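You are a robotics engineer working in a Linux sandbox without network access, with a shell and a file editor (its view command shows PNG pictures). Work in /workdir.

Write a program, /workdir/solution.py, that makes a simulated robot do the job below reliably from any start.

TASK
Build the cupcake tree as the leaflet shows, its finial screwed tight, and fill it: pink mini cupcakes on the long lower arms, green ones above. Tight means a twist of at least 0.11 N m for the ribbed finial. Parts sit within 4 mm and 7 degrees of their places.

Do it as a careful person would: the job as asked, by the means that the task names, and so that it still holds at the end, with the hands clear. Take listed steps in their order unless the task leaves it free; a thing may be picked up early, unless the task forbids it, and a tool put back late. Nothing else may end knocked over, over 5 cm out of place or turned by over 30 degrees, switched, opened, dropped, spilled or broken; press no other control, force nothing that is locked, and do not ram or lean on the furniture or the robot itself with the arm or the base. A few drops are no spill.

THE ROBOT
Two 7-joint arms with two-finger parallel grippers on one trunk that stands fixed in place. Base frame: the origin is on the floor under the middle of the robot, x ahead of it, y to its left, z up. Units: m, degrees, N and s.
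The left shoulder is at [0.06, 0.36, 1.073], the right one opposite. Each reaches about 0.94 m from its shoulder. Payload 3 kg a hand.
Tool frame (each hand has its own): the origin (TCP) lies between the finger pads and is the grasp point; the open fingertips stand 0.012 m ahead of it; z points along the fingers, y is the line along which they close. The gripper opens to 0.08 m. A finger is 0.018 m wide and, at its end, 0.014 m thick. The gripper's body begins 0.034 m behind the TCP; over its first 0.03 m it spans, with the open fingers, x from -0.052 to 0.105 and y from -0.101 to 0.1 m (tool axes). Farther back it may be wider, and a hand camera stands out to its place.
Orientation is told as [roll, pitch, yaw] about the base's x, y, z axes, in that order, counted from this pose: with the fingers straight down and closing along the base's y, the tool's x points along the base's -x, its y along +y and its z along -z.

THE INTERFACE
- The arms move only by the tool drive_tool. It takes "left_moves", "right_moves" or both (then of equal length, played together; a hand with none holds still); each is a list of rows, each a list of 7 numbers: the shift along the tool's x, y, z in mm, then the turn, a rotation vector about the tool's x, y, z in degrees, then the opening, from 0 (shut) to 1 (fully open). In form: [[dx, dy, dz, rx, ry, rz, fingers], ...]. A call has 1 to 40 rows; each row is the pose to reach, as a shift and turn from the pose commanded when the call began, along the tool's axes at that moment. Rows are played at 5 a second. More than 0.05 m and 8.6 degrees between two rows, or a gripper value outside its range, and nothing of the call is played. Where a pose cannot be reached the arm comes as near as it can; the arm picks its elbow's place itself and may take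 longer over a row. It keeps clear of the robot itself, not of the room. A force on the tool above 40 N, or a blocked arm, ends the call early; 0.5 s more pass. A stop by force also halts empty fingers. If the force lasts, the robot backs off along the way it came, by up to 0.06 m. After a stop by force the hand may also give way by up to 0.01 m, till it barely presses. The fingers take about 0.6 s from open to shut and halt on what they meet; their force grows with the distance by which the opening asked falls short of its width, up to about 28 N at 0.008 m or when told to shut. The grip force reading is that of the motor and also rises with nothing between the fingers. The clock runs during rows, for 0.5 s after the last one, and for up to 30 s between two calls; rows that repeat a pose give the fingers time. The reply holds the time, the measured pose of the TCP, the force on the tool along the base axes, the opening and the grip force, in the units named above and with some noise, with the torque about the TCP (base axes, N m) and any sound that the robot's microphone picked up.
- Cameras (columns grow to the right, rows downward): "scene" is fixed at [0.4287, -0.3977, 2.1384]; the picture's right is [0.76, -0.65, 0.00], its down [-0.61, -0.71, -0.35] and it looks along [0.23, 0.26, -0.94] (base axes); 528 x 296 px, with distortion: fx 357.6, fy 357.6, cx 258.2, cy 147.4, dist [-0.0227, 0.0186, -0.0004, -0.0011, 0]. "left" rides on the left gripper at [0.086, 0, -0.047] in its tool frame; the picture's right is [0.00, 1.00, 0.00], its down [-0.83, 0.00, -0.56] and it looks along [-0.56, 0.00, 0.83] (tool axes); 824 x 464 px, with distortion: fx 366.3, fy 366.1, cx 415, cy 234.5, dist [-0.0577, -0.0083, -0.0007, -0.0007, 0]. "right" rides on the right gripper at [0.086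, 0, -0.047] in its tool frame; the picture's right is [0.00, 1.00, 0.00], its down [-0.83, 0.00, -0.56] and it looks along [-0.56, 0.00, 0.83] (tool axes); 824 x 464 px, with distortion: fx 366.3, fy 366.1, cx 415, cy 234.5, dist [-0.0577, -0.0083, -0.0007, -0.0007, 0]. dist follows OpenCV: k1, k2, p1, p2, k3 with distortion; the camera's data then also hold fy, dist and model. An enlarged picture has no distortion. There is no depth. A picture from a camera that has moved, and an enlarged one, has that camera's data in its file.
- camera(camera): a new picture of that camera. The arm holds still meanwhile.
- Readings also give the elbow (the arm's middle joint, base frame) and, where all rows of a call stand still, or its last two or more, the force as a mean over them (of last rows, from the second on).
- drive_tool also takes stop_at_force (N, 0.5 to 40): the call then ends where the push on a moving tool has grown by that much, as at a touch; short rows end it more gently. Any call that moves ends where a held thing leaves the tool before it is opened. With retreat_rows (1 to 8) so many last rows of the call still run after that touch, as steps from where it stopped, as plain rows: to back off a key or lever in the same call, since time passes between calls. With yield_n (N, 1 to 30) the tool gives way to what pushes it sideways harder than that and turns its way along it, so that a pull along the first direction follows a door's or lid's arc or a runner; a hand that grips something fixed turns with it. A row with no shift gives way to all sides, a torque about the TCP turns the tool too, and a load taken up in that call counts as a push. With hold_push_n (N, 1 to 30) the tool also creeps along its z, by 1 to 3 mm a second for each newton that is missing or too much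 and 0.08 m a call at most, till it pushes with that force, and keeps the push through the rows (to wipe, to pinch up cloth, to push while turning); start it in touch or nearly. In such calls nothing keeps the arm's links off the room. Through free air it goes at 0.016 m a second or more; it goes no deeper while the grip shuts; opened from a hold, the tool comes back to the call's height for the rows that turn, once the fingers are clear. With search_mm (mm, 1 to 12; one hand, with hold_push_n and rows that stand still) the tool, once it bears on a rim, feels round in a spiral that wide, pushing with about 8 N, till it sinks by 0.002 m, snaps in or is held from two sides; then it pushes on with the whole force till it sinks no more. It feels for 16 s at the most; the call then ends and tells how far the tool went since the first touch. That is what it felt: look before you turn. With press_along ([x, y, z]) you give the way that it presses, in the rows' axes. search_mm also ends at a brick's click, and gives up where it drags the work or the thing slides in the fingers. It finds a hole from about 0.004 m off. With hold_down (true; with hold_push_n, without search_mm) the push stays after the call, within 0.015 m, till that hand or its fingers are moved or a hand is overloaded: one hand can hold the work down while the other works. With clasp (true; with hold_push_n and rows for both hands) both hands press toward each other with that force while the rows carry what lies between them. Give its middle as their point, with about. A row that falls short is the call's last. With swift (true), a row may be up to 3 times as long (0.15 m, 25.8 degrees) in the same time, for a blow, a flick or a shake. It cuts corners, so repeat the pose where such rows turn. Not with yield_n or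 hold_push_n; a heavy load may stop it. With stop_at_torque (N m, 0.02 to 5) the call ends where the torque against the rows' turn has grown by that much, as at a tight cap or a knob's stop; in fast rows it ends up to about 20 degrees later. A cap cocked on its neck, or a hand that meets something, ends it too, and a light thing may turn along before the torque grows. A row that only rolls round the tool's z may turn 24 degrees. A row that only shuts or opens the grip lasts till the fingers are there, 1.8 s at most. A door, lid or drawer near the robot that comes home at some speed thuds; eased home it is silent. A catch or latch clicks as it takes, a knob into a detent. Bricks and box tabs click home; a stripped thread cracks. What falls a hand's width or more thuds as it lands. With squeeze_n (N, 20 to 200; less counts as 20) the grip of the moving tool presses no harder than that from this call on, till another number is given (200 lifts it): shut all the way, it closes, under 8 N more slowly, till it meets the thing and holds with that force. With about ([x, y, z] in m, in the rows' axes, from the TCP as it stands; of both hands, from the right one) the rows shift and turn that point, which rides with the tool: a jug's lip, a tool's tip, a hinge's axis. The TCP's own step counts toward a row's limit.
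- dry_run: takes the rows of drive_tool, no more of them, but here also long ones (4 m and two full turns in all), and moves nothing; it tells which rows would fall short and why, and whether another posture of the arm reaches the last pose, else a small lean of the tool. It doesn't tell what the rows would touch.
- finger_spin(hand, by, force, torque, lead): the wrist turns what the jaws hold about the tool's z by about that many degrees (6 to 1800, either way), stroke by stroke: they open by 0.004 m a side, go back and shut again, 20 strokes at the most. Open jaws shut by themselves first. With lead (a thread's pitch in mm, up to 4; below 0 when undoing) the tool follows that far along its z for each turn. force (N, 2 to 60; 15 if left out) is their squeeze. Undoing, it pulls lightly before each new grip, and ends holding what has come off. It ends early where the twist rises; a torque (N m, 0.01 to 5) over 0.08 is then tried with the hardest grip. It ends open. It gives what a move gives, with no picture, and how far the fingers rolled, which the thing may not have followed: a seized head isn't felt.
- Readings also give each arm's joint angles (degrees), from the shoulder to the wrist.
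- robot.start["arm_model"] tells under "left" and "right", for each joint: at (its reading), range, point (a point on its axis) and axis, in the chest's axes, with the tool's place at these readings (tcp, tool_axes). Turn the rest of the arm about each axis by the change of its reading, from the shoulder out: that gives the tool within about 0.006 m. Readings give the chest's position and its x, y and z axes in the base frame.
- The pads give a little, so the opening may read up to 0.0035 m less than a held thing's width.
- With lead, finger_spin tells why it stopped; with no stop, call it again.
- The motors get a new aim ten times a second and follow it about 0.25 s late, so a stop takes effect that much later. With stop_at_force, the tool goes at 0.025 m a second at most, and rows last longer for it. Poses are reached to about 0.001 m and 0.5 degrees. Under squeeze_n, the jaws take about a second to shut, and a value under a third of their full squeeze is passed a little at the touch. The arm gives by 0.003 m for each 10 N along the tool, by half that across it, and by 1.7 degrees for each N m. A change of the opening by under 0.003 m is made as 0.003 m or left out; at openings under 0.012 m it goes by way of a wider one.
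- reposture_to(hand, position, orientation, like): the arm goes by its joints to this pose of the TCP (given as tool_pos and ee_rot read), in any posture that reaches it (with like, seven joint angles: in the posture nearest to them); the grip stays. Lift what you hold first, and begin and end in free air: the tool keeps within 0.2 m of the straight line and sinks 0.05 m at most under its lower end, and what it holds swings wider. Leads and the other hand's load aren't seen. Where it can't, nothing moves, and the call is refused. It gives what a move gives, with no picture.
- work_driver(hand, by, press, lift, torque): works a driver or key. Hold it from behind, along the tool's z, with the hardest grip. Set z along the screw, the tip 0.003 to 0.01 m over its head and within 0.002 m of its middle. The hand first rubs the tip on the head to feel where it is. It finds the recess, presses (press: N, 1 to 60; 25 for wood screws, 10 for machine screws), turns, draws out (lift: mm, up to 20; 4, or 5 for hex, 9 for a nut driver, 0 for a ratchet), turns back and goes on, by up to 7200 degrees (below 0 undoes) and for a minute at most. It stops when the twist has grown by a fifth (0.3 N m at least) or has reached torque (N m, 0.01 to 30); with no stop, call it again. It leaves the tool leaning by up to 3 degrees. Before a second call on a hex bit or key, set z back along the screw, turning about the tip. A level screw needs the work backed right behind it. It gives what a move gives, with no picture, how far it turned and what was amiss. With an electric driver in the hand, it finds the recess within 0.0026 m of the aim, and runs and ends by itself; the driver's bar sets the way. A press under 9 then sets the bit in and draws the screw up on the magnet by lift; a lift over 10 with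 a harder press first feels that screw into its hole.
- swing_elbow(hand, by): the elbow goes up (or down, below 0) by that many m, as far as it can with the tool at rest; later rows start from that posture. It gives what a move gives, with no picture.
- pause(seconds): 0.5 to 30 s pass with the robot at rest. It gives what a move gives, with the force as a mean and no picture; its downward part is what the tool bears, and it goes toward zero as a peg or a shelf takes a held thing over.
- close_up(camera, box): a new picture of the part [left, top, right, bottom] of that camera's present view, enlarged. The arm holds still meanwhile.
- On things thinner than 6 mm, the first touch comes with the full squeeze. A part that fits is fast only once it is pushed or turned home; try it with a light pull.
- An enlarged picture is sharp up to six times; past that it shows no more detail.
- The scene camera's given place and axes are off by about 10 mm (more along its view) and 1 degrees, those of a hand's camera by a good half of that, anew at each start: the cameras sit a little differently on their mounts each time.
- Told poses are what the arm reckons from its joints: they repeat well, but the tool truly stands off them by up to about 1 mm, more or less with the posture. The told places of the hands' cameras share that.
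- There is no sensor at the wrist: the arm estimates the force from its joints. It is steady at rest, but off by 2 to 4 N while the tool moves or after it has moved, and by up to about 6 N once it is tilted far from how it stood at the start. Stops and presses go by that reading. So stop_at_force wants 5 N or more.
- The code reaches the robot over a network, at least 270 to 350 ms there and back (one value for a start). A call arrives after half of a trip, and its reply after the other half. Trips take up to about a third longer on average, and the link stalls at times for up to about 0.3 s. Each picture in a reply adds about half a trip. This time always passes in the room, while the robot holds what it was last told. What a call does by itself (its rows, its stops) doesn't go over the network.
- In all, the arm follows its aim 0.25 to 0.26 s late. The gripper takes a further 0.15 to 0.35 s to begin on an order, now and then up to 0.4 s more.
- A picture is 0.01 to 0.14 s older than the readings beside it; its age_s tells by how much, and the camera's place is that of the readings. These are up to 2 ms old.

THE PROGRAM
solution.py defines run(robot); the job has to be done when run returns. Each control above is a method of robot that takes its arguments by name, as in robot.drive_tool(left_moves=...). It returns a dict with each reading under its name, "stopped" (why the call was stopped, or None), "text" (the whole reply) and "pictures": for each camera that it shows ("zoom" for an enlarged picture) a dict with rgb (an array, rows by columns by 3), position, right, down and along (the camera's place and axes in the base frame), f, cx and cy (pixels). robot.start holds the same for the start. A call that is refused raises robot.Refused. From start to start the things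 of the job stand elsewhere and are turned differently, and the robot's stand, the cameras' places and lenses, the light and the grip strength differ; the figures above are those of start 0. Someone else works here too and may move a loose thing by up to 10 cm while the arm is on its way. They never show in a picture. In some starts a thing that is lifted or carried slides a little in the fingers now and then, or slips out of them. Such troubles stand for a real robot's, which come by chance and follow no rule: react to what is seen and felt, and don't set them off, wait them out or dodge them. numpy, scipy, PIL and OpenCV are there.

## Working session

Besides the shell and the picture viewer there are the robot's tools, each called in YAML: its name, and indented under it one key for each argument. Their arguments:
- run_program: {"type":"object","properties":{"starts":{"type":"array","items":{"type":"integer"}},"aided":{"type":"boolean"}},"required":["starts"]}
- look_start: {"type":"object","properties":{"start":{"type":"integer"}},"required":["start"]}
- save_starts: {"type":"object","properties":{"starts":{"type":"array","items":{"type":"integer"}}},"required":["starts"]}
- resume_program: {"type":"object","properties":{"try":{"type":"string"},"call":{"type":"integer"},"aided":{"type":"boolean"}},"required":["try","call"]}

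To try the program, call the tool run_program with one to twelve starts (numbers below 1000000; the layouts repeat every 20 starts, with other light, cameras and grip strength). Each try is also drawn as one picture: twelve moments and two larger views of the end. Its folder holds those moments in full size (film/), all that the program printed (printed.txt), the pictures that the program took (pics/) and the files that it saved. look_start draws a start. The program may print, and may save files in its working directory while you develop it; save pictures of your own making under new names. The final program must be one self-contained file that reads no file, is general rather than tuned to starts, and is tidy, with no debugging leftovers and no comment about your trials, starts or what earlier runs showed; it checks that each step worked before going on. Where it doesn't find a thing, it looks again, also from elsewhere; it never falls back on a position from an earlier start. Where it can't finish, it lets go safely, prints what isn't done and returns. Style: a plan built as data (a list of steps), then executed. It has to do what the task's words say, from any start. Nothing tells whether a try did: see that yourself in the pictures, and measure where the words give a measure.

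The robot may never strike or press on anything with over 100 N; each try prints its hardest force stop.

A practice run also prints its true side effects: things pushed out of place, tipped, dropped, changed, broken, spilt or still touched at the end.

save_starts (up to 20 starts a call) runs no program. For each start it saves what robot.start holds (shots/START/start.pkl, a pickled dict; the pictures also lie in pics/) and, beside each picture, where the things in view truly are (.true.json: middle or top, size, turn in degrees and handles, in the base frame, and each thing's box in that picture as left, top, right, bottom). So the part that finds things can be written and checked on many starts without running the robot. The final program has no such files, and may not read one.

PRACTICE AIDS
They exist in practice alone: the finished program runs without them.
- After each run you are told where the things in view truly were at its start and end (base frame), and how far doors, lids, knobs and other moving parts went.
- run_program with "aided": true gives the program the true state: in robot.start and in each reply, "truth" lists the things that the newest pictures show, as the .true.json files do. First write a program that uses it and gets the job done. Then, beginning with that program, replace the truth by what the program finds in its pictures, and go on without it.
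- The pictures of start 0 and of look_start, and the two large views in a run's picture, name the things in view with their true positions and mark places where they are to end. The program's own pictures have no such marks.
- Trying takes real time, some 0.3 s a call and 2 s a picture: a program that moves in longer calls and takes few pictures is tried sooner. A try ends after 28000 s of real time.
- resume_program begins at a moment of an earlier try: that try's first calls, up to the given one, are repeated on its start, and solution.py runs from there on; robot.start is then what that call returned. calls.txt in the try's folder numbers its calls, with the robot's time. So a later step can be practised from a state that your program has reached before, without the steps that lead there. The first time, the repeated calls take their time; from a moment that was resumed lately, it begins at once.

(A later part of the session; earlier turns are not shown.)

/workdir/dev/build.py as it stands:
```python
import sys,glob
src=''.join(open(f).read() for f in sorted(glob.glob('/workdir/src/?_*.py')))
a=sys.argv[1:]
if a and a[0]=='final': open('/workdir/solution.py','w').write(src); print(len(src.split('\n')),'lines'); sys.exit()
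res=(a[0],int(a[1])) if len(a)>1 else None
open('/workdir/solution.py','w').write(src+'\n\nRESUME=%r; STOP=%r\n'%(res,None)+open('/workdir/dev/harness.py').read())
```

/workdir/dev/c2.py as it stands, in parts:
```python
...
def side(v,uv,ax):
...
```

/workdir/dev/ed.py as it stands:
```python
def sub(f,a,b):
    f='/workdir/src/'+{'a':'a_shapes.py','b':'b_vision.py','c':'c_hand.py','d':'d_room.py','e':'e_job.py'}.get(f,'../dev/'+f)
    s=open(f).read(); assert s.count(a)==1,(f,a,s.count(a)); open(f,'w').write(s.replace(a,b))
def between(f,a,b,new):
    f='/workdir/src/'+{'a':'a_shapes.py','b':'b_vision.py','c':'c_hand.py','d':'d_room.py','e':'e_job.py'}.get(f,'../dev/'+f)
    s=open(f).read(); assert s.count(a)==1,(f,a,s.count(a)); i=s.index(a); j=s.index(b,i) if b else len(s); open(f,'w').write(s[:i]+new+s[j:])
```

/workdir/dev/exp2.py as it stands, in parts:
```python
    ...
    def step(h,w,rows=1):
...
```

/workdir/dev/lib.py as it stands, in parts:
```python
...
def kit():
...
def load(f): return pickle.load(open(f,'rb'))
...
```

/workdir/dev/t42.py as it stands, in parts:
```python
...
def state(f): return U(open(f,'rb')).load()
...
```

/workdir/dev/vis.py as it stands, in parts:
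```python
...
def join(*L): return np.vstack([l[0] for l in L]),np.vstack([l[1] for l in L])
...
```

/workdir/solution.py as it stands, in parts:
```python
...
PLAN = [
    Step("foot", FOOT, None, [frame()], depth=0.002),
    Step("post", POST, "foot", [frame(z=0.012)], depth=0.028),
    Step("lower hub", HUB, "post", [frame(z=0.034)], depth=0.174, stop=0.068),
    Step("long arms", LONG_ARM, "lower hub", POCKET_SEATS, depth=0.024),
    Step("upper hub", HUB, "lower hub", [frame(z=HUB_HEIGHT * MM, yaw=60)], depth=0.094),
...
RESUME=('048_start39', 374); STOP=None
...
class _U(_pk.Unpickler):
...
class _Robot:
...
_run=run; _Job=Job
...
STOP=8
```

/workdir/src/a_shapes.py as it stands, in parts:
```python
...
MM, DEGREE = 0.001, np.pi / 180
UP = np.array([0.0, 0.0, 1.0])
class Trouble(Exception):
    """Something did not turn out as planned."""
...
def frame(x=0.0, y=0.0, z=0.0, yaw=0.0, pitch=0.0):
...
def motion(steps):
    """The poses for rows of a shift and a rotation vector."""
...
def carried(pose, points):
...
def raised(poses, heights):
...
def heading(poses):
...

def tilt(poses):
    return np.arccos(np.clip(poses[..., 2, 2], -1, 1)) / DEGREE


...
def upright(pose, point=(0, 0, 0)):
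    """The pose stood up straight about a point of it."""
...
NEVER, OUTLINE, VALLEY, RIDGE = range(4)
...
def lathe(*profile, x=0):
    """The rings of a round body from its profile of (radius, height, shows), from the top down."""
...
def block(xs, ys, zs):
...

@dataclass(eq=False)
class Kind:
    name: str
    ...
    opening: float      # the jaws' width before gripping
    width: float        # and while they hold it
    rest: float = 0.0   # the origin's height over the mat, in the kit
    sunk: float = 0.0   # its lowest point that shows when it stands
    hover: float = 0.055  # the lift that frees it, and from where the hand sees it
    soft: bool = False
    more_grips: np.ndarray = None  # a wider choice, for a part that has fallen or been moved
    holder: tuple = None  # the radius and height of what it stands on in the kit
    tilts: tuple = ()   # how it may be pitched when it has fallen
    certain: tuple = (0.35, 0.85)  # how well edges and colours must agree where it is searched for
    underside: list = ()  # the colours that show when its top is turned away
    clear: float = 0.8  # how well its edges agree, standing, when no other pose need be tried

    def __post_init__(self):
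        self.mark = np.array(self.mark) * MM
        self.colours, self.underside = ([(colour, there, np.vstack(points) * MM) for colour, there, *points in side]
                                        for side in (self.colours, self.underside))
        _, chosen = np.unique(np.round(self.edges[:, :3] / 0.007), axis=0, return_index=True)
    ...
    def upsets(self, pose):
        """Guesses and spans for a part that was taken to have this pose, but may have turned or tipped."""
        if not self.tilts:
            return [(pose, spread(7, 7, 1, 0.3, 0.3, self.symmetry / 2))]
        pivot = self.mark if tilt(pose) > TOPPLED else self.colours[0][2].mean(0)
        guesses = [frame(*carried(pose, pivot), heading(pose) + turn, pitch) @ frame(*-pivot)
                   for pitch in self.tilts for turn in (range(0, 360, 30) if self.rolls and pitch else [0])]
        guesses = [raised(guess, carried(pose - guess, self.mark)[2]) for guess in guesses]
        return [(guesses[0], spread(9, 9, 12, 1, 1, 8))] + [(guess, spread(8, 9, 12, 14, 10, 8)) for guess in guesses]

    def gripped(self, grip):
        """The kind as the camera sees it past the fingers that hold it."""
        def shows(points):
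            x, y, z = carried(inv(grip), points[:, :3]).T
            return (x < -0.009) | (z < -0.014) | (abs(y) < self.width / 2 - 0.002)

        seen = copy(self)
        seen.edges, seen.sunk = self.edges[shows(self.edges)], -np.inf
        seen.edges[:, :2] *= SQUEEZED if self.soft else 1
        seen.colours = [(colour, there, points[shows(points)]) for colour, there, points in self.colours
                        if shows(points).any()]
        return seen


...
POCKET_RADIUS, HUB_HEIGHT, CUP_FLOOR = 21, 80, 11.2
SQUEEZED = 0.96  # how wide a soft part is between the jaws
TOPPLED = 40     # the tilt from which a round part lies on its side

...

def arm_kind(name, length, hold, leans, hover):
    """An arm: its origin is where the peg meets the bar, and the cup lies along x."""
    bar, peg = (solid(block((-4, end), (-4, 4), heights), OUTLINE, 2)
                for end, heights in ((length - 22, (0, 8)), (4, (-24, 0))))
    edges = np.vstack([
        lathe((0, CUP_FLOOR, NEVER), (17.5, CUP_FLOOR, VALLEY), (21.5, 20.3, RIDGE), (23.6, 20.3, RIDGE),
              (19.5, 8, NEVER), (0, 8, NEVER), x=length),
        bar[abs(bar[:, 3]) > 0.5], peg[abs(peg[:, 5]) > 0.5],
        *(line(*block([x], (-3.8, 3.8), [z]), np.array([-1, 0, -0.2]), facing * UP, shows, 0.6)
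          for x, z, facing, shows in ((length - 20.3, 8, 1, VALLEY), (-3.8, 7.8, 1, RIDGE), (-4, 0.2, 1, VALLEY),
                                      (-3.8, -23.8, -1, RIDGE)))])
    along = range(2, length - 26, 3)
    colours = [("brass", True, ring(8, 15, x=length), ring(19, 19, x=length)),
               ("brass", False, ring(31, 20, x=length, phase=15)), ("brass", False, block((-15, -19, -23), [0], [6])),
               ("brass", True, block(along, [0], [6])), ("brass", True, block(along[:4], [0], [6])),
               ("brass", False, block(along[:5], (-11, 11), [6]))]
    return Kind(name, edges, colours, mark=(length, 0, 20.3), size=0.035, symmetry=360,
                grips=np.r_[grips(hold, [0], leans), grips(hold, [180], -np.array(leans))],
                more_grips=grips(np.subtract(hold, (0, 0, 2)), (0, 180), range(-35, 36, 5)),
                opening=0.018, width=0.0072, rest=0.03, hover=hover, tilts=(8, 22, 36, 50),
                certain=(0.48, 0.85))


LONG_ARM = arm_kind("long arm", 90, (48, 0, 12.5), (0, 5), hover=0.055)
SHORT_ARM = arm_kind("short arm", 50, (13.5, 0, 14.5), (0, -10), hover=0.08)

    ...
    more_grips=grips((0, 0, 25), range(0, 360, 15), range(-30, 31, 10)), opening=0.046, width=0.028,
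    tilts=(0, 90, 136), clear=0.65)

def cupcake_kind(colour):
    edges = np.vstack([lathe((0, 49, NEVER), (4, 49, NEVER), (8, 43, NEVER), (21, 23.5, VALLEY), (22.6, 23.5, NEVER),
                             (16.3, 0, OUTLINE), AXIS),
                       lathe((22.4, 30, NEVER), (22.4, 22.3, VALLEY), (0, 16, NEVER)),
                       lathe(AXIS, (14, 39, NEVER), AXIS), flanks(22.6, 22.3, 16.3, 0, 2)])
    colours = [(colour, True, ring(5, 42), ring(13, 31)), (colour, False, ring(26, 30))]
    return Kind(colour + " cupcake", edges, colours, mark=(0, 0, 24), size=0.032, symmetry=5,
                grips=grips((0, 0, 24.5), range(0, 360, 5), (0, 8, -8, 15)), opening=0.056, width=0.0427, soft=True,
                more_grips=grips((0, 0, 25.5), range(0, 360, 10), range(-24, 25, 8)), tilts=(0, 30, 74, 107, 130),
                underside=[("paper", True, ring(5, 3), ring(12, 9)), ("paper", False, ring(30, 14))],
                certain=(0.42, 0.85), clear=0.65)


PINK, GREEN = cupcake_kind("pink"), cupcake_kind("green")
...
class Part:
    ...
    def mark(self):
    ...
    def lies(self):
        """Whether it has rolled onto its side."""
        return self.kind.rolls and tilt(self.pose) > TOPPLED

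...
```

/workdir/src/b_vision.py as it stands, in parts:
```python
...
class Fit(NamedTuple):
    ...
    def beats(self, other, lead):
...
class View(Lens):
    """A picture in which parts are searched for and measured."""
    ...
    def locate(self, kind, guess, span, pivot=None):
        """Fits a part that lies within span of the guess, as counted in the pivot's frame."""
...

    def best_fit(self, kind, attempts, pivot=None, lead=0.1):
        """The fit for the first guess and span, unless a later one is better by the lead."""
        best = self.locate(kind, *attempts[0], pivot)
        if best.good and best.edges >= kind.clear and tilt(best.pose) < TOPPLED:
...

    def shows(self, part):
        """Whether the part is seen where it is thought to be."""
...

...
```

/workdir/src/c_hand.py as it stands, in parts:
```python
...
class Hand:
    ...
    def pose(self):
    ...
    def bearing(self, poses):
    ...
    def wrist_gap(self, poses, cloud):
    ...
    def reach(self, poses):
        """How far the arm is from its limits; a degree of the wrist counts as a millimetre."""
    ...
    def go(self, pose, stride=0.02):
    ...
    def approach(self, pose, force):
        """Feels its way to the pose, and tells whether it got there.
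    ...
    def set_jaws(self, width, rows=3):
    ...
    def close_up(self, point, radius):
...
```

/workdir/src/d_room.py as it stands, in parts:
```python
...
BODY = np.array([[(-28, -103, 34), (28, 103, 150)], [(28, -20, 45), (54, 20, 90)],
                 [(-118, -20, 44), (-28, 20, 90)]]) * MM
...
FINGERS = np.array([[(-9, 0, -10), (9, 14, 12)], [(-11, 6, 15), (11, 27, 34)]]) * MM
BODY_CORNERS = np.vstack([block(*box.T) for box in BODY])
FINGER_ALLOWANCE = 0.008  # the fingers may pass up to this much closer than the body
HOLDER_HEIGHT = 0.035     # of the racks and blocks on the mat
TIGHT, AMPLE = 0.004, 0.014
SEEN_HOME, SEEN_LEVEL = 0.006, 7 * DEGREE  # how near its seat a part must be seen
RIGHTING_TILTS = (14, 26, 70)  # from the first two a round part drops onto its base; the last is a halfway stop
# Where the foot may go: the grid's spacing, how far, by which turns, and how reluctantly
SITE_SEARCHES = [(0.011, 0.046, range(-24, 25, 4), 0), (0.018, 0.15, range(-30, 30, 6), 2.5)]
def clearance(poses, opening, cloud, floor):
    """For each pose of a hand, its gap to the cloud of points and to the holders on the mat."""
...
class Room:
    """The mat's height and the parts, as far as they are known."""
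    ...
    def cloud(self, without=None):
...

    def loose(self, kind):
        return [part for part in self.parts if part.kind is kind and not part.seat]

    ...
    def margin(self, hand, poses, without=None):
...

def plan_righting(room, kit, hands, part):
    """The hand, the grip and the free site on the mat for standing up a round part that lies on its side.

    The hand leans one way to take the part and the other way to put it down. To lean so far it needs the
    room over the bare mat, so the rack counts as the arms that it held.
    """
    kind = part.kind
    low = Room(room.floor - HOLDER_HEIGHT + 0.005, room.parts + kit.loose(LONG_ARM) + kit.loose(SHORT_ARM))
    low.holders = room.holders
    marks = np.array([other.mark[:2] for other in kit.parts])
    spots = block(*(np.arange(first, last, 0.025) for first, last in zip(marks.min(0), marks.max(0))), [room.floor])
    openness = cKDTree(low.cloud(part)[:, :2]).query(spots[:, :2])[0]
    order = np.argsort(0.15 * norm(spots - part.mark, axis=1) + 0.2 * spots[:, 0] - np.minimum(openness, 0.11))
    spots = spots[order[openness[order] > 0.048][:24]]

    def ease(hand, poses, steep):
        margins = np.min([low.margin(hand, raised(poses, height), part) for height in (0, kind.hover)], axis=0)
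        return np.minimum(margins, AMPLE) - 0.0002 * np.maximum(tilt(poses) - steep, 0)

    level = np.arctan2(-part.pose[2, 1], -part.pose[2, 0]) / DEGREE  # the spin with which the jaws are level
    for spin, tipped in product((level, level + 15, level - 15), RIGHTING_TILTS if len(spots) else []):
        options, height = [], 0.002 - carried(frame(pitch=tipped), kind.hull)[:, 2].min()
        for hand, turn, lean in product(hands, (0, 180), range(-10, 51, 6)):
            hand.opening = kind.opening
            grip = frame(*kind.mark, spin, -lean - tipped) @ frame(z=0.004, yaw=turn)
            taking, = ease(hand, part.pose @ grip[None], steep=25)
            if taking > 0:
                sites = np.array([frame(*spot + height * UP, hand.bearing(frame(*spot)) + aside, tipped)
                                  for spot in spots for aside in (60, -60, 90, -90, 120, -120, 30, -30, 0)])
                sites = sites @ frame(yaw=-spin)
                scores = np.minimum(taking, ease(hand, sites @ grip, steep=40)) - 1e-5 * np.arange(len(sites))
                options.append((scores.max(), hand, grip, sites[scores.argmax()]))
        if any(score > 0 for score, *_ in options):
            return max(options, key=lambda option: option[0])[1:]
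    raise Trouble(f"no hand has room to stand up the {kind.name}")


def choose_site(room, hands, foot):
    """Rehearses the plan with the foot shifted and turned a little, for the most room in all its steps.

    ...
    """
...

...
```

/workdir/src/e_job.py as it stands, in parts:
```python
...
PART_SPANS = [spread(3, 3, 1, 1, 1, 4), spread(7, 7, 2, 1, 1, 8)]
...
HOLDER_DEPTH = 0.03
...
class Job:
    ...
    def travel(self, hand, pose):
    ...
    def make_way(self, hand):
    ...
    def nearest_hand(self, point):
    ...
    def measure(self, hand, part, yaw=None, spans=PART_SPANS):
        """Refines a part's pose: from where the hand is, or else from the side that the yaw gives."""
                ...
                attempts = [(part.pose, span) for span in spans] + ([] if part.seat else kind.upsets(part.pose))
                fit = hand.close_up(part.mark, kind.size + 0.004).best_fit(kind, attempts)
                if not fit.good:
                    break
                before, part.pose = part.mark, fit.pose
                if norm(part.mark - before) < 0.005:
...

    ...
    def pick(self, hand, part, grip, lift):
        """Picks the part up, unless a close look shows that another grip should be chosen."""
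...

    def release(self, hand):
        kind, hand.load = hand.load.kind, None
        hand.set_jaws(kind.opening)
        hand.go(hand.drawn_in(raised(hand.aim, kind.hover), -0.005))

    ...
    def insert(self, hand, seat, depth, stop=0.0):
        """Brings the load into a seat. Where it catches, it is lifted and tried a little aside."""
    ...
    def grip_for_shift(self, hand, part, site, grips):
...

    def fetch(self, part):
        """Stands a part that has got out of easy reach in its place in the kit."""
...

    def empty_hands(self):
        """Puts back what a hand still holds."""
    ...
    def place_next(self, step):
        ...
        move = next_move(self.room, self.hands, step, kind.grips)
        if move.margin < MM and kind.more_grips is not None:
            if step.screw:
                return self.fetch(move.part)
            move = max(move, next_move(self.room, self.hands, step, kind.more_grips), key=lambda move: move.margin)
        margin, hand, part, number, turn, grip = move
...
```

```bash
cd /workdir/dev; cat > /tmp/e7.py <<'E'
import sys; sys.path.insert(0,'/workdir/dev')
from ed import *
sub('a','''def tilt(poses):''','''def banked(angle):
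    return motion((0, 0, 0, angle * DEGREE, 0, 0))


def bank(pose):
    """The turn about the x axis, from upright."""
    return np.arctan2(pose[2, 1], pose[2, 2]) / DEGREE


def course(pose):
    """The heading of the x axis, however the pose is banked."""
    return np.arctan2(pose[1, 0], pose[0, 0]) / DEGREE


def tilt(poses):''')
sub('a','''    tilts: tuple = ()   # how it may be pitched when it has fallen
''','''    tilts: tuple = ()   # how it may be pitched when it has fallen; the first is how it stands on the bare mat
    righting: Righting = None
''')
sub('a','''@dataclass(eq=False)
class Kind:''','''class Righting(NamedTuple):
    """How a part that lies on its side or its head is stood up."""
    point: tuple    # where the jaws take it
    setback: float  # how far the TCP stays behind that point
    tilts: tuple    # at which it is let go, the best first; from over TOPPLED it only drops onto its side


@dataclass(eq=False)
class Kind:''')
between('a','''        pivot = self.mark if tilt(pose) > TOPPLED''','''        guesses = [raised(guess''','''        if self.rolls:
            turns = [frame(yaw=heading(pose) + turn, pitch=pitch)
                     for pitch in self.tilts for turn in (range(0, 360, 30) if pitch else [0])]
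        else:
            turns = [frame(yaw=course(pose), pitch=pitch) for pitch in self.tilts]
            turns += [frame(yaw=course(pose), pitch=pitch) @ banked(angle)
                      for pitch in (-8, 10, 28) for angle in range(30, 360, 30) if tilt(pose) > 5]
        pivot = self.mark if tilt(pose) > TOPPLED else self.colours[0][2].mean(0)
        guesses = [frame(*carried(pose, pivot)) @ turn @ frame(*-pivot) for turn in turns]
''')
sub('a','''    def gripped(self, grip):''','''    def squared(self, pose):
        """The pose into which the closing jaws turn an arm that is banked a little."""
        if self.rolls or not self.tilts or abs(bank(pose)) > TOPPLED:
            return pose
        return pose @ frame(z=0.004) @ banked(-bank(pose)) @ frame(z=-0.004)

    def stood(self, pose, floor):
        """The pose that the part drops into when it is let go nearly upright on the mat."""
        bottom = self.hull[:, 2].min()
        return frame(*carried(pose, bottom * UP)[:2], floor, course(pose), self.tilts[0]) @ frame(z=-bottom)

    def gripped(self, grip):''')
sub('a','''TOPPLED = 40     # the tilt from which a round part lies on its side''','''TOPPLED = 40     # the tilt from which a part lies on its side''')
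sub('a','''def arm_kind(name, length, hold, leans, hover):''','''def arm_kind(name, length, hold, leans, hover, slant):''')
sub('a','''              (19.5, 8, NEVER), (0, 8, NEVER), x=length),
''','''              (19.5, 8, NEVER), (0, 8, NEVER), x=length),
        lathe((30, 8, NEVER), (19.5, 8, RIDGE), (0, 8, NEVER), x=length),
''')
sub('a','''hover=hover, tilts=(8, 22, 36, 50),
                certain=(0.48, 0.85))''','''hover=hover, tilts=(slant, 8, 22, 36, 50),
                righting=Righting((0, 0, -0.0165), 0.008, (28, 90, 102)), certain=(0.48, 0.85))''')
sub('a','hover=0.055)','hover=0.055, slant=16)')
sub('a','hover=0.08)','hover=0.08, slant=26)')
sub('a','''    tilts=(0, 90, 136), clear=0.65)''','''    tilts=(0, 90, 136), righting=Righting((0, 0, 0.022), 0.004, (14, 26, 70)), clear=0.65)''')
sub('a','''                certain=(0.42, 0.85), clear=0.65)''','''                righting=Righting((0, 0, 0.024), 0.004, (14, 26, 70)), certain=(0.42, 0.85), clear=0.65)''')
sub('a','''        """Whether it has rolled onto its side."""
        return self.kind.rolls and tilt(self.pose) > TOPPLED''','''        """Whether it has rolled onto its side or its head."""
        return (tilt(self.pose) if self.kind.rolls else abs(bank(self.pose))) > TOPPLED''')
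sub('d','''RIGHTING_TILTS = (14, 26, 70)  # from the first two a round part drops onto its base; the last is a halfway stop
''','')
sub('d','''BODY_CORNERS = np.vstack([block(*box.T) for box in BODY])
''','''BODY_CORNERS = np.vstack([block(*box.T) for box in BODY])
FINGERTIPS = block((-9, 9), (-20, 20), [-12]) * MM
''')
sub('d','''    def loose(self, kind):''','''    def with_rack(self, kit):
        """The room for work close over the bare mat, in which the rack counts as the arms that it held."""
        low = Room(self.floor - HOLDER_HEIGHT + 0.005, self.parts + kit.loose(LONG_ARM) + kit.loose(SHORT_ARM))
        low.holders = self.holders
        return low

    def open_spots(self, kit, part):
        """Places on the mat where the part could be put down, the best first."""
        marks = np.array([other.mark[:2] for other in kit.parts])
        spots = block(*(np.arange(first, last, 0.025) for first, last in zip(marks.min(0), marks.max(0))), [self.floor])
        openness = cKDTree(self.with_rack(kit).cloud(part)[:, :2]).query(spots[:, :2])[0]
        costs = 0.15 * norm(spots - part.mark, axis=1) + abs(spots) @ (0.2, 0.05, 0) - np.minimum(openness, 0.11)
        order = np.argsort(costs)
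        return spots[order[openness[order] > 0.048][:24]]

    def loose(self, kind):''')
between('d','def plan_righting','def choose_site','''def plan_righting(room, kit, hands, part):
    """The hand, the grip and the free site on the mat for standing up a part, if there is room.

    The hand leans one way to take the part and the other way to put it down.
    """
    kind, low, spots = part.kind, room.with_rack(kit), room.open_spots(kit, part)
    around, middle = cKDTree(low.cloud(part)[:, :2]), frame(x=-kind.mark[0] / 2)

    def ease(hand, poses, steep):
        margins = np.min([low.margin(hand, raised(poses, height), part) for height in (0, kind.hover)], axis=0)
        on_mat = carried(poses, FINGERTIPS)[..., 2].min(-1) < room.floor + 0.5 * MM
        return np.minimum(margins, AMPLE) - 0.0002 * np.maximum(tilt(poses) - steep, 0) - on_mat

    level = np.arctan2(-part.pose[2, 1], -part.pose[2, 0]) / DEGREE  # the spin with which the jaws are level
    spins = (level, level + 15, level - 15) if kind.rolls else (90, -90)
    for spin, tipped in product(spins, kind.righting.tilts if len(spots) else []):
        options, attitude = [], frame(pitch=tipped) @ frame(yaw=-spin) @ middle
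        height = 0.002 - carried(attitude, kind.hull)[:, 2].min()
        for hand in hands:
            hand.opening = kind.opening
            sites = np.array([frame(*spot + height * UP, hand.bearing(frame(*spot)) + aside) @ attitude
                              for spot in spots for aside in (60, -60, 90, -90, 120, -120, 30, -30, 0)])
            costs = 1e-5 * np.arange(len(sites)) + (around.query(carried(sites, kind.hull)[..., :2])[0].min(1) < 0.02)
            for turn, lean in product((0, 180), range(-10, 51, 6)):
                grip = frame(*kind.righting.point, spin, -lean - tipped) @ frame(z=kind.righting.setback, yaw=turn)
                taking, = ease(hand, part.pose @ grip[None], steep=25)
                if taking > 0:
                    scores = np.minimum(taking, ease(hand, sites @ grip, steep=40)) - costs
                    options.append((scores.max(), hand, grip, sites[scores.argmax()]))
        if any(score > 0 for score, *_ in options):
            return max(options, key=lambda option: option[0])[1:]
    return None


''')
sub('e','''                fit = hand.close_up(part.mark, kind.size + 0.004).best_fit(kind, attempts)''','''                radius = max(kind.size, kind.mark[0] if part.lies else 0) + 0.004
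                fit = hand.close_up(part.mark, radius).best_fit(kind, attempts)''')
sub('e','''before, part.pose = part.mark, fit.pose''','''before, part.pose = part.mark, kind.squared(fit.pose)''')
sub('e','''    def release(self, hand):
        kind, hand.load = hand.load.kind, None
        hand.set_jaws(kind.opening)
''','''    def release(self, hand, back=0.0):
        kind, hand.load = hand.load.kind, None
        hand.set_jaws(kind.opening)
        if back:
            hand.go(hand.aim @ frame(z=back))
''')
between('e','''    def fetch(self, part):''','''    def empty_hands''','''    def shift(self, part, spot):
        """Stands a round part on another spot of the mat."""
        site = frame(*spot[:2], self.room.floor, heading(part.pose))
        hand = self.nearest_hand(part.mark)
        if self.pick(hand, part, self.grip_for_shift(hand, part, site, part.kind.more_grips), part.kind.hover):
            self.insert(hand, site, HOLDER_DEPTH)
            part.pose = site
            self.release(hand)

    def make_room(self, part):
        """Moves away the nearest cupcake that stands close to the part, and tells whether there was one."""
        for other in sorted(self.room.parts, key=lambda other: norm(other.mark - part.mark))[1:]:
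            if other.kind.soft and not other.seat and not other.lies and norm(other.mark - part.mark) < 0.07:
                self.shift(other, self.room.open_spots(self.kit, other)[0])
                return True
        return False

    def stand_up(self, part):
        kind, plan = part.kind, plan_righting(self.room, self.kit, self.hands, part)
        if not plan:
            if self.make_room(part):
                return
            raise Trouble(f"no hand has room to stand up the {kind.name}")
        hand, grip, site = plan
        self.make_way(hand)
        if self.pick(hand, part, grip, kind.hover):
            self.travel(hand, raised(site @ hand.grip, kind.hover))
            hand.approach(site @ hand.grip, force=6)
            part.pose = site if tilt(site) > TOPPLED else kind.stood(site, self.room.floor)
            self.release(hand, back=0.02)
            self.measure(hand, part, hand.bearing(site))

''')
sub('e','''        if move.margin < MM and kind.more_grips is not None:
            if step.screw:
                return self.fetch(move.part)
''','''        if move.margin < MM and self.make_room(move.part):
            return None
        if move.margin < MM and kind.more_grips is not None:
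            if step.screw:
                return self.shift(move.part, self.kit.loose(kind)[0].mark)
''')
E
python3 /tmp/e7.py; cat > t44.py <<'E'
from t42 import *
for n in (216,218,250,252,284,286,318,321):
    d=load(glob.glob('../runs/048_start40/%d_short.pkl'%n)[0]); k=SHORT_ARM; v=View(d['pic'],d['fix'],d['white'])
    t=time.time(); A=[(d['guess'],s) for s in PART_SPANS]+k.upsets(d['guess']); x=v.best_fit(k,A)
    print(n,len(A),'guess course %.0f'%course(d['guess']),'fit e%.2f c%.2f'%x[1:3],(carried(x.pose,np.array([.035,0,-.0017]))*1e3).round(),'course %.0f bank %.0f tilt %.0f'%(course(x.pose),bank(x.pose),tilt(x.pose)),'%.1fs'%(time.time()-t))
    if x.edges>.6: P=x.pose
j=state('../runs/048_start40/state173.pk'); p=min(j.room.loose(SHORT_ARM),key=lambda p:p.mark[1]); p.pose=P
t=time.time(); r=plan_righting(j.room,j.kit,j.hands,p); print(time.time()-t)
def show(r,p):
    if r: h,g,s=r; print(h.side,'take',(p.pose@g)[:3,3]*1e3,'hd %.0f tilt %.0f'%(heading(p.pose@g),tilt(p.pose@g)),'put',(s@g)[:3,3]*1e3,'hd %.0f tilt %.0f'%(heading(s@g),tilt(s@g)),'part tilt %.0f'%tilt(s))
    else: print(None)
show(r,p)
j=state('../runs/048_start39/state374.pk'); p,=j.room.loose(PINK); t=time.time(); show(plan_righting(j.room,j.kit,j.hands,p),p); print(time.time()-t)
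o=sorted(j.room.parts,key=lambda o:norm(o.mark-p.mark))[1]; s=j.room.open_spots(j.kit,o); print(o.mark,s[:3]); o.pose=frame(*s[0]); show(plan_righting(j.room,j.kit,j.hands,p),p)
E
python3 t44.py
```

```text
216 41 guess course 18 fit e0.53 c0.60 [650.  18. 750.] course 21 bank 82 tilt 82 6.7s
218 41 guess course 18 fit e0.48 c0.68 [664. -26. 752.] course 19 bank -83 tilt 83 6.9s
250 41 guess course 21 fit e0.61 c1.00 [659.  -3. 774.] course 21 bank 177 tilt 177 7.0s
252 41 guess course 21 fit e0.61 c1.00 [663. -31. 749.] course 22 bank -108 tilt 108 7.2s
284 41 guess course 18 fit e0.59 c1.00 [660.  -4. 773.] course 22 bank 179 tilt 179 6.8s
286 41 guess course 18 fit e0.76 c1.00 [664.   0. 727.] course 24 bank 69 tilt 69 6.8s
318 41 guess course 23 fit e0.60 c1.00 [660.  -4. 773.] course 22 bank 179 tilt 179 6.7s
321 41 guess course 13 fit e0.56 c0.88 [661.  10. 750.] course 21 bank 68 tilt 68 7.0s
0.8752837181091309
None
None
1.431471347808838
[ 0.73 -0.42  0.77] [[ 0.83 -0.42  0.75]
 [ 0.86 -0.4   0.75]
 [ 0.86 -0.42  0.75]]
right take [ 693.35 -388.61  775.65] hd 47 tilt 29 put [ 656.04 -416.    783.87] hd -96 tilt 50 part tilt 26
```

```bash
cd /workdir/dev; cat > /tmp/e8.py <<'E'
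import sys; sys.path.insert(0,'/workdir/dev')
from ed import *
sub('a','''        lathe((0, CUP_FLOOR, NEVER), (17.5, CUP_FLOOR, VALLEY), (21.5, 20.3, RIDGE), (23.6, 20.3, RIDGE),
              (19.5, 8, NEVER), (0, 8, NEVER), x=length),
        lathe((30, 8, NEVER), (19.5, 8, RIDGE), (0, 8, NEVER), x=length),
''','''        lathe((0, CUP_FLOOR, NEVER), (17.5, CUP_FLOOR, VALLEY), (21.5, 20.3, NEVER), x=length),
        lathe((0, 20.3, NEVER), (21.5, 20.3, RIDGE), (23.6, 20.3, RIDGE), (19.5, 8, NEVER), x=length),
        lathe((30, 8, NEVER), (19.5, 8, RIDGE), (0, 8, NEVER), x=length),
''')
between('b','''    def best_fit(self''','''    def shows(self, part)''','''    def best_fit(self, kind, attempts, pivot=None, lead=0.1, floor=-np.inf):
        """The fit for the first guess and span, unless a later one over the floor is better by the lead."""
        best = self.locate(kind, *attempts[0], pivot)
        if best.good and best.edges >= kind.clear and tilt(best.pose) < TOPPLED:
            return best
        for guess, span in attempts[1:]:
            fit = self.locate(kind, guess, span, pivot)
            if fit.beats(best, lead) and carried(fit.pose, kind.hull)[:, 2].min() > floor - 0.007:
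                best = fit
        return best

''')
sub('e','''.best_fit(kind, attempts)
''','''.best_fit(kind, attempts, floor=self.room.floor)
''')
sub('t44.py','x=v.best_fit(k,A)','x=v.best_fit(k,A,floor=.75)')
sub('t44.py','t=time.time(); r=plan_righting','pickle.dump(P,open("/tmp/P40.pk","wb")); t=time.time(); r=plan_righting')
E
python3 /tmp/e8.py; python3 t44.py | head -10; cat > t45.py <<'E'
from t42 import *
j=state('../runs/048_start40/state173.pk'); p=min(j.room.loose(SHORT_ARM),key=lambda p:p.mark[1]); p.pose=load('/tmp/P40.pk'); k=p.kind
low=j.room.with_rack(j.kit)
for h in j.hands:
  h.opening=k.opening
  for spin in(90,-90):
    for turn in(0,180):
      G=np.array([p.pose@frame(*k.righting.point,spin,-th)@frame(z=.008,yaw=turn) for th in range(122,160,6)]); c=low.cloud(p)
      print(h.side,spin,turn,'hd',heading(G[0]).round(),'tilt',tilt(G).round(),'reach',(h.reach(G)*1e3).round(),'wr',(h.wrist_gap(G,c)*1e3).round(),'cl',(clearance(G,k.opening,c,low.floor)*1e3).round(),(low.margin(h,raised(G,k.hover),p)*1e3).round())
E
python3 t45.py
```

```text
216 41 guess course 18 fit e0.51 c0.76 [654.  -4. 780.] course 21 bank 176 tilt 176 6.7s
218 41 guess course 18 fit e0.57 c0.56 [657.  -2. 773.] course 15 bank 179 tilt 178 6.7s
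250 41 guess course 21 fit e0.66 c1.00 [659.  -3. 774.] course 21 bank 177 tilt 177 6.7s
252 41 guess course 21 fit e0.61 c0.88 [659.  -4. 774.] course 21 bank 178 tilt 178 6.7s
284 41 guess course 18 fit e0.70 c1.00 [660.  -4. 773.] course 22 bank 178 tilt 178 6.7s
286 41 guess course 18 fit e0.59 c0.96 [659.  -5. 774.] course 24 bank 178 tilt 178 6.7s
318 41 guess course 23 fit e0.69 c1.00 [660.  -4. 773.] course 22 bank 178 tilt 178 6.7s
321 41 guess course 13 fit e0.60 c0.96 [659.  -4. 774.] course 23 bank 178 tilt 178 6.6s
1.1643664836883545
right take [625.66 -12.55 794.43] hd -68 tilt 30 put [ 801.43 -418.65  785.61] hd -93 tilt 50 part tilt 102
left 90 0 hd 112.0 tilt [60. 54. 48. 42. 36. 30. 24.] reach [-14. -14. -14. -14. -14. -14. -14.] wr [135. 137. 141. 145. 149. 154. 153.] cl [-11.  -7.  -4.   1.   2.  -9. -15.] [-14. -14. -14. -14. -14. -14. -14.]
left 90 180 hd -68.0 tilt [60. 54. 48. 42. 36. 30. 24.] reach [-7. -3.  1.  5.  9. 14. 19.] wr [135. 137. 141. 145. 149. 154. 153.] cl [-43. -32. -20.  -7.   6.  10.  14.] [-7. -3.  1.  5.  9. 14. 19.]
left -90 0 hd -68.0 tilt [56. 50. 44. 38. 32. 26. 20.] reach [-64. -44. -24.  -4.  17.  38.  54.] wr [30. 34. 43. 52. 61. 71. 80.] cl [-28. -38. -44. -43. -46. -34. -22.] [-56. -38. -27. -27. -20. -12.  -3.]
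left -90 180 hd 112.0 tilt [56. 50. 44. 38. 32. 26. 20.] reach [-64. -44. -24. -14. -14. -14. -14.] wr [30. 34. 43. 52. 61. 71. 80.] cl [-37. -38. -44. -43. -46. -34. -22.] [-56. -38. -27. -27. -20. -18. -14.]
right 90 0 hd 112.0 tilt [60. 54. 48. 42. 36. 30. 24.] reach [47. 46. 45. 44. 44. 43. 42.] wr [153. 160. 166. 157. 145. 133. 121.] cl [-11.  -7.  -4.   1.   2.  -9. -15.] [40. 39. 38. 38. 38. 37. 37.]
right 90 180 hd -68.0 tilt [60. 54. 48. 42. 36. 30. 24.] reach [11. 11. 11. 11. 11. 11. 11.] wr [153. 160. 166. 157. 145. 133. 121.] cl [-43. -32. -20.  -7.   6.  10.  14.] [11. 11. 11. 11. 11. 11. 11.]
right -90 0 hd -68.0 tilt [56. 50. 44. 38. 32. 26. 20.] reach [12. 12. 12. 12. 12. 12. 12.] wr [43. 37. 35. 36. 40. 46. 53.] cl [-28. -38. -44. -43. -46. -34. -22.] [-28. -27. -27. -27. -20. -12.  -3.]
right -90 180 hd 112.0 tilt [56. 50. 44. 38. 32. 26. 20.] reach [30. 31. 31. 32. 33. 34. 34.] wr [43. 37. 35. 36. 40. 46. 53.] cl [-37. -38. -44. -43. -46. -34. -22.] [-28. -27. -27. -27. -20. -18. -11.]
```

```bash
cd /workdir; python3 dev/build.py 048_start40 173; printf "\nSTOP=6\n" >> solution.py
```

```text
(no output)
```

resume_program:
  try: "048_start40"
  call: 173
  aided: true

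```text
start 40: the program ran to its end; ended at 519 s after 94 calls; force stops 0; side effects: none; picture: runs/050_start40/film.png
truly, at the start (base frame, m): cupcake tree foot middle [0.795, -0.05, 0.77], turned -60.0 degrees; six-sided post middle [0.855, -0.21, 0.858], turned -90.0 degrees; arm hub middle [0.655, -0.19, 0.79], turned -90.0 degrees; long cup arm middle [0.71, 0.322, 0.778], turned 0.0 degrees; pink mini cupcake middle [0.655, -0.272, 0.774], turned -90.0 degrees; long cup arm middle [0.71, 0.214, 0.778], turned 0.0 degrees; pink mini cupcake middle [0.655, -0.347, 0.774], turned -90.0 degrees; long cup arm middle [0.71, 0.106, 0.778], turned 0.0 degrees; pink mini cupcake middle [0.655, -0.422, 0.774], turned -90.0 degrees; arm hub middle [0.743, -0.19, 0.79], turned -90.0 degrees; short cup arm middle [0.69, 0.268, 0.778], turned 0.0 degrees; green mini cupcake middle [0.73, -0.272, 0.774], turned -90.0 degrees; short cup arm middle [0.69, 0.16, 0.778], turned 0.0 degrees; green mini cupcake middle [0.73, -0.347, 0.774], turned -90.0 degrees; short cup arm middle [0.69, 0.052, 0.778], turned 0.0 degrees; green mini cupcake middle [0.73, -0.422, 0.774], turned -90.0 degrees
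truly, at the end (base frame, m): cupcake tree foot middle [0.751, -0.062, 0.77], turned -41.0 degrees; six-sided post middle [0.751, -0.062, 0.866], turned -101.0 degrees; arm hub middle [0.751, -0.062, 0.836], turned -41.0 degrees; long cup arm middle [0.68, -0.087, 0.873], turned -161.0 degrees; pink mini cupcake middle [0.655, -0.272, 0.774], turned -90.0 degrees; long cup arm middle [0.766, 0.013, 0.873], turned 79.0 degrees; pink mini cupcake middle [0.655, -0.347, 0.774], turned -90.0 degrees; long cup arm middle [0.809, -0.112, 0.873], turned -41.0 degrees; pink mini cupcake middle [0.655, -0.422, 0.774], turned -90.0 degrees; arm hub middle [0.751, -0.062, 0.916], turned -101.0 degrees; short cup arm middle [0.709, -0.025, 0.954], turned 139.0 degrees; green mini cupcake middle [0.73, -0.272, 0.774], turned -90.0 degrees; short cup arm middle [0.74, -0.116, 0.954], turned -101.0 degrees; green mini cupcake middle [0.73, -0.347, 0.774], turned -90.0 degrees; short cup arm middle [0.804, -0.044, 0.954], turned 19.0 degrees; green mini cupcake middle [0.73, -0.422, 0.774], turned -90.0 degrees
Setback: the right hand did not get where it should: stopped in row 7 (right hand): the held thing left the tool; the commanded pose is now the measured one
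calls 267 time 519.1 cpu 15 wall 701
```

```bash
cd /workdir; cut -c1-230 runs/050_start40/log.txt | head -50
```

```text
== short arms call 173 t 0
  #175 truth new: [('cupcake tree foot', [0.751, -0.062, 0.77], -41.0, 0), ('pink mini cupcake', [0.655, -0.272, 0.774], -90.0, 0), ('pink mini cupcake', [0.655, -0.347, 0.774], -90.0, 0), ('pink mini cupcake', [0.655, -0.422, 0.7
  #175 hub e0.96 c1.00 moved [ 0.2 -0.1 -0.4 -0.   0.1 -0. ] err [-0.75  0.54 -1.33] yaw -0.1 (true tilt 0) 
  pick right short arm [655.57  51.44 780.56] yaw -1 lean -10
  #177 short arm e0.91 c1.00 moved [-0.5  1.1 -1.4  0.1  0.2  0.5] err [ 0.02  0.08 -0.41] yaw -0.1 (true tilt 0) 
  #181 feel 8 N False off [-0.63 -0.08 -0.47] F [-0.5 -0.2 -0.4] J7 57 model 34
  #183 drive_tool F [0.0, 0.2, -0.8] w 0.0 stopped in row 7 (right hand): the held thing left the tool; the commanded pose is now the measured one
  #183 follow failed: from [668.  52. 793.] hd -0 tilt 10 roll 79 [ 16.5  53.7  22.6  84.7 -37.   40.6  56.9] to [669.  52. 874.] hd -0 tilt 10 roll 79 at [669.  52. 872.] hd -0 tilt 10 roll 79 [ 14.8  45.7  25.3  87.  -33.1  46.2
Setback: the right hand did not get where it should: stopped in row 7 (right hand): the held thing left the tool; the commanded pose is now the measured one
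  #183 holds_load False
  #187 truth new: [('short cup arm', [0.684, 0.051, 0.785], 1.0, 26)]
  survey floor 0.7499 17 [('pin', 653, -273, 749, -18), ('pin', 653, -422, 749, -109), ('pin', 653, -349, 750, 112), ('gre', 727, -423, 749, -114), ('gre', 729, -274, 751, 153), ('gre', 727, -347, 751, 41), ('sho', 655, 267, 780, 
== short arms call 196 t 387
  #200 hub e0.97 c1.00 moved [-0.   0.1 -0.2  0.  -0.  -0. ] err [-0.78  0.63 -1.5 ] yaw -0.1 (true tilt 0) 
  pick right short arm [655.03  52.14 779.35] yaw -0 lean -10
  #202 short arm e0.74 c0.88 moved [ 2.6 -0.3 -2.3 -0.1 26.1  0.7] err [ 0.52  0.52 -0.86] yaw -0.4 (true tilt 26) 
  holds w 0.0176 f 0.1 J [ 16.  45.  24.  87. -31.  46.  53.]
== short arms call 201 t 397
  #205 hub e0.96 c1.00 moved [-0.2  0.2  0.5  0.  -0.1  0.1] err [-0.93  0.77 -0.97] yaw -0.0 (true tilt 0) 
  pick right short arm [655.58 159.3  780.63] yaw 179 lean 5
  #207 short arm e0.98 c1.00 moved [-1.2  1.  -1.2  0.1 -0.5  0.2] err [-0.38 -0.06 -0.39] yaw -0.3 (true tilt 0) 
  #212 feel 8 N False off [-0.05  0.19  0.87] F [-0.4 -0.2  2. ] J7 -122 model -139
  holds w 0.0071 f 34.2 J [  19.   69.   47.   53.  -50.   70. -122.]
  #215 short arm held e0.83 c1.00 moved [-0.   0.2  0.2 -0.1 -0.6 -0. ] err [ 0.08 -0.35 -0.19] yaw -0.4 (true tilt 0) 
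  #218 short arm held e0.85 c1.00 moved [-0.   0.2  0.2 -0.1 -0.5 -0. ] err [-0.48  0.29 -0.4 ] yaw 0.1 (true tilt 1) 
  #221 drive_tool F [0.1, -0.6, -0.1] w 0.0071 stopped in row 2 (right hand): the force on the tool changed by as much as was asked; the commanded pose now l
  #221 feel 6 N True off [-0.34  0.3   9.08] F [ 0.1 -0.6 -0.1] J7 -42 model -57
  #224 short arm e0.96 c1.00 moved [ 1.2  0.2 -1.   0.2  1.1  0.3] err [-0.52 -0.1  -1.39] yaw -0.7 (true tilt 2) 
== short arms call 223 t 437
  #226 hub e0.88 c0.96 moved [ 0.  -0.4 -0.3  0.3 -0.3  0.2] err [ 0.33  0.7  -1.29] yaw -0.8 (true tilt 0) 
  pick right short arm [653.87  51.18 801.12] yaw 1 lean -25
  #228 short arm e0.81 c1.00 moved [-0.1 -0.1 -0.1 -0.   0.3  0.2] err [ 0.36  0.39 -0.78] yaw -0.2 (true tilt 26) 
  #233 feel 8 N False off [-0.65  0.34  0.22] F [ 0.1  0.6 -1.2] J7 45 model 33
  holds w 0.0071 f 34.1 J [ 15.  50.  27.  76. -22.  61.  44.]
  #236 truth new: [('short cup arm', [0.684, 0.051, 0.865], 1.0, 27)]
  #236 short arm held e0.60 c0.61 moved [ 0.   0.7 -0.7  0.  -0.4 -0. ] err [ 0.32  0.84 -1.64] yaw -0.3 (true tilt 27) 
  #238 short arm held e0.70 c0.61 moved [ 0.5  0.6 -1.  -0.   0.1 -0.1] err [ 1.66  0.79 -1.83] yaw -0.2 (true tilt 1) 
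  #240 drive_tool F [-0.2, 0.4, 1.7] w 0.0071 stopped in row 2 (right hand): the force on the tool changed by as much as was asked; the commanded pose now l
  #240 feel 6 N True off [ 0.21 -0.28  7.87] F [-0.2  0.4  1.7] J7 23 model 4
  #243 short arm e0.87 c1.00 moved [ 1.9 -0.  -0.5  0.   1.4 -0.3] err [ 1.39  1.28 -0.93] yaw -0.1 (true tilt 1) 
== short arms call 242 t 470
  #246 hub e0.83 c0.92 moved [ 0.8 -0.5  0.7 -0.4  0.5  0. ] err [ 1.04  0.13 -0.63] yaw 0.2 (true tilt 0) 
  pick left short arm [655.27 266.69 780.15] yaw -180 lean 0
  #248 short arm e0.96 c1.00 moved [0.5 0.7 0.2 0.2 0.  0.2] err [ 0.75 -0.42  0.77] yaw 0.4 (true tilt 0) 
  #253 feel 8 N False off [-0.18 -0.29  0.17] F [-0.3 -0.4  1.3] J7 -193 model -171
  holds w 0.0067 f 34.0 J [-135.  -33.  141.  112.   29.   45. -190.]
  #256 short arm held e0.82 c1.00 moved [ 0.1  0.4  0.3 -0.2 -0.4 -0.1] err [ 0.41 -0.19  0.66] yaw 0.3 (true tilt 0) 
  #259 short arm held e0.84 c1.00 moved [ 0.1  0.3  0.3 -0.2 -0.4 -0.2] err [ 0.12 -0.04  0.43] yaw -0.2 (true tilt 0) 
  #263 drive_tool F [-0.9, 1.2, -1.3] w 0.0067 stopped in row 2 (left hand): the force on the tool changed by as much as was asked; the commanded pose now li
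  #263 feel 6 N True off [0.62 0.22 9.01] F [-0.9  1.2 -1.3] J7 -24 model -9
```

```bash
cd /workdir; cat dev/slip.py dev/inj.sh; cat > dev/after.py <<'E'

# resume later than the saved state: the hands are taken from the readings, and the parts are looked for anew
_run2=run
def run(robot):
    global _R
    import sys
    _R=_Robot(robot,LATER); job=_U(open('/workdir/runs/%s/state%d.pk'%RESUME,'rb')).load()
    for h in job.hands: h.readings=robot.start; h.aim=h.pose; h.opening=min(.08,max(h.width,.018))
    _Job.__init__=lambda s,r:s.__dict__.update(job.__dict__)
    if STOP: del PLAN[STOP:]
    out=sys.stdout; sys.stdout=open('log.txt','w',buffering=1)
    try: _run(_R)
    except Exception: print(_tb.format_exc()[-900:])
    sys.stdout=out; print(''.join(l[:200].rstrip()+'\n' for l in open('log.txt') if l.startswith(('Setback','Not','Trace')) or 'Error' in l)[:1400],end='')
E
python3 dev/build.py 048_start40 173; printf "\nSTOP=6; LATER=183\n" >> solution.py; cat dev/after.py >> solution.py
```

```text
# fault injection: the part slips out near the top of its first lift
_g=np.random.default_rng(SEED); _go=Hand.go; SETBACKS_IN_A_ROW=12
def _go2(h,pose,stride=0.02):
    name=h.load.kind.name.split()[-1] if h.load else None
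    if stride==0.012 and DROPS.get(name,0)>0:
        DROPS[name]-=1; poses=h.glide(h.aim,pose,stride)+[pose]; k=_g.integers(2,len(poses)); w=h.width+.004
        rows=[[*step_of(TOOL@inv(h.aim)@p@TOOL)/spread(1,1,1,1,1,1),(w if i>=k else 0)/FULL_OPENING] for i,p in enumerate(poses)]
        h.readings=h.robot.drive_tool(**{h.side+'_moves':np.array(rows).tolist()}); h.aim=h.pose; h.set_jaws(0.0)
        print('Note slip #%d'%_R.n,name,k,'w %.4f'%h.width); raise Trouble('injected')
    _go(h,pose,stride)
Hand.go=_go2
#!/bin/bash
# inj.sh "config" [RUN CALL]
cd /workdir; python3 dev/build.py $2 $3; (echo "$1"; cat dev/inject.py) >> solution.py
```

resume_program:
  try: "048_start40"
  call: 183
  aided: true

```text
start 40: the program ran to its end; ended at 630 s after 123 calls; force stops 0; side effects: none; picture: runs/051_start40/film.png
truly, at the start (base frame, m): cupcake tree foot middle [0.795, -0.05, 0.77], turned -60.0 degrees; six-sided post middle [0.855, -0.21, 0.858], turned -90.0 degrees; arm hub middle [0.655, -0.19, 0.79], turned -90.0 degrees; long cup arm middle [0.71, 0.322, 0.778], turned 0.0 degrees; pink mini cupcake middle [0.655, -0.272, 0.774], turned -90.0 degrees; long cup arm middle [0.71, 0.214, 0.778], turned 0.0 degrees; pink mini cupcake middle [0.655, -0.347, 0.774], turned -90.0 degrees; long cup arm middle [0.71, 0.106, 0.778], turned 0.0 degrees; pink mini cupcake middle [0.655, -0.422, 0.774], turned -90.0 degrees; arm hub middle [0.743, -0.19, 0.79], turned -90.0 degrees; short cup arm middle [0.69, 0.268, 0.778], turned 0.0 degrees; green mini cupcake middle [0.73, -0.272, 0.774], turned -90.0 degrees; short cup arm middle [0.69, 0.16, 0.778], turned 0.0 degrees; green mini cupcake middle [0.73, -0.347, 0.774],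 turned -90.0 degrees; short cup arm middle [0.69, 0.052, 0.778], turned 0.0 degrees; green mini cupcake middle [0.73, -0.422, 0.774], turned -90.0 degrees
truly, at the end (base frame, m): cupcake tree foot middle [0.751, -0.062, 0.77], turned -41.0 degrees; six-sided post middle [0.751, -0.062, 0.866], turned -101.0 degrees; arm hub middle [0.751, -0.062, 0.836], turned -41.0 degrees; long cup arm middle [0.68, -0.087, 0.873], turned -161.0 degrees; pink mini cupcake middle [0.655, -0.272, 0.774], turned -90.0 degrees; long cup arm middle [0.766, 0.013, 0.873], turned 79.0 degrees; pink mini cupcake middle [0.655, -0.347, 0.774], turned -90.0 degrees; long cup arm middle [0.809, -0.112, 0.873], turned -41.0 degrees; pink mini cupcake middle [0.655, -0.422, 0.774], turned -90.0 degrees; arm hub middle [0.751, -0.062, 0.916], turned -103.0 degrees; short cup arm middle [0.71, -0.024, 0.954], turned 137.0 degrees; green mini cupcake middle [0.73, -0.272, 0.774], turned -90.0 degrees; short cup arm middle [0.739, -0.117, 0.954], turned -103.0 degrees; green mini cupcake middle [0.73, -0.347, 0.774], turned -90.0 degrees; short cup arm middle [0.805, -0.045, 0.954], turned 17.0 degrees; green mini cupcake middle [0.73, -0.422, 0.774], turned -90.0 degrees
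Setback: the short arm does not sit in the right hand as it should
```

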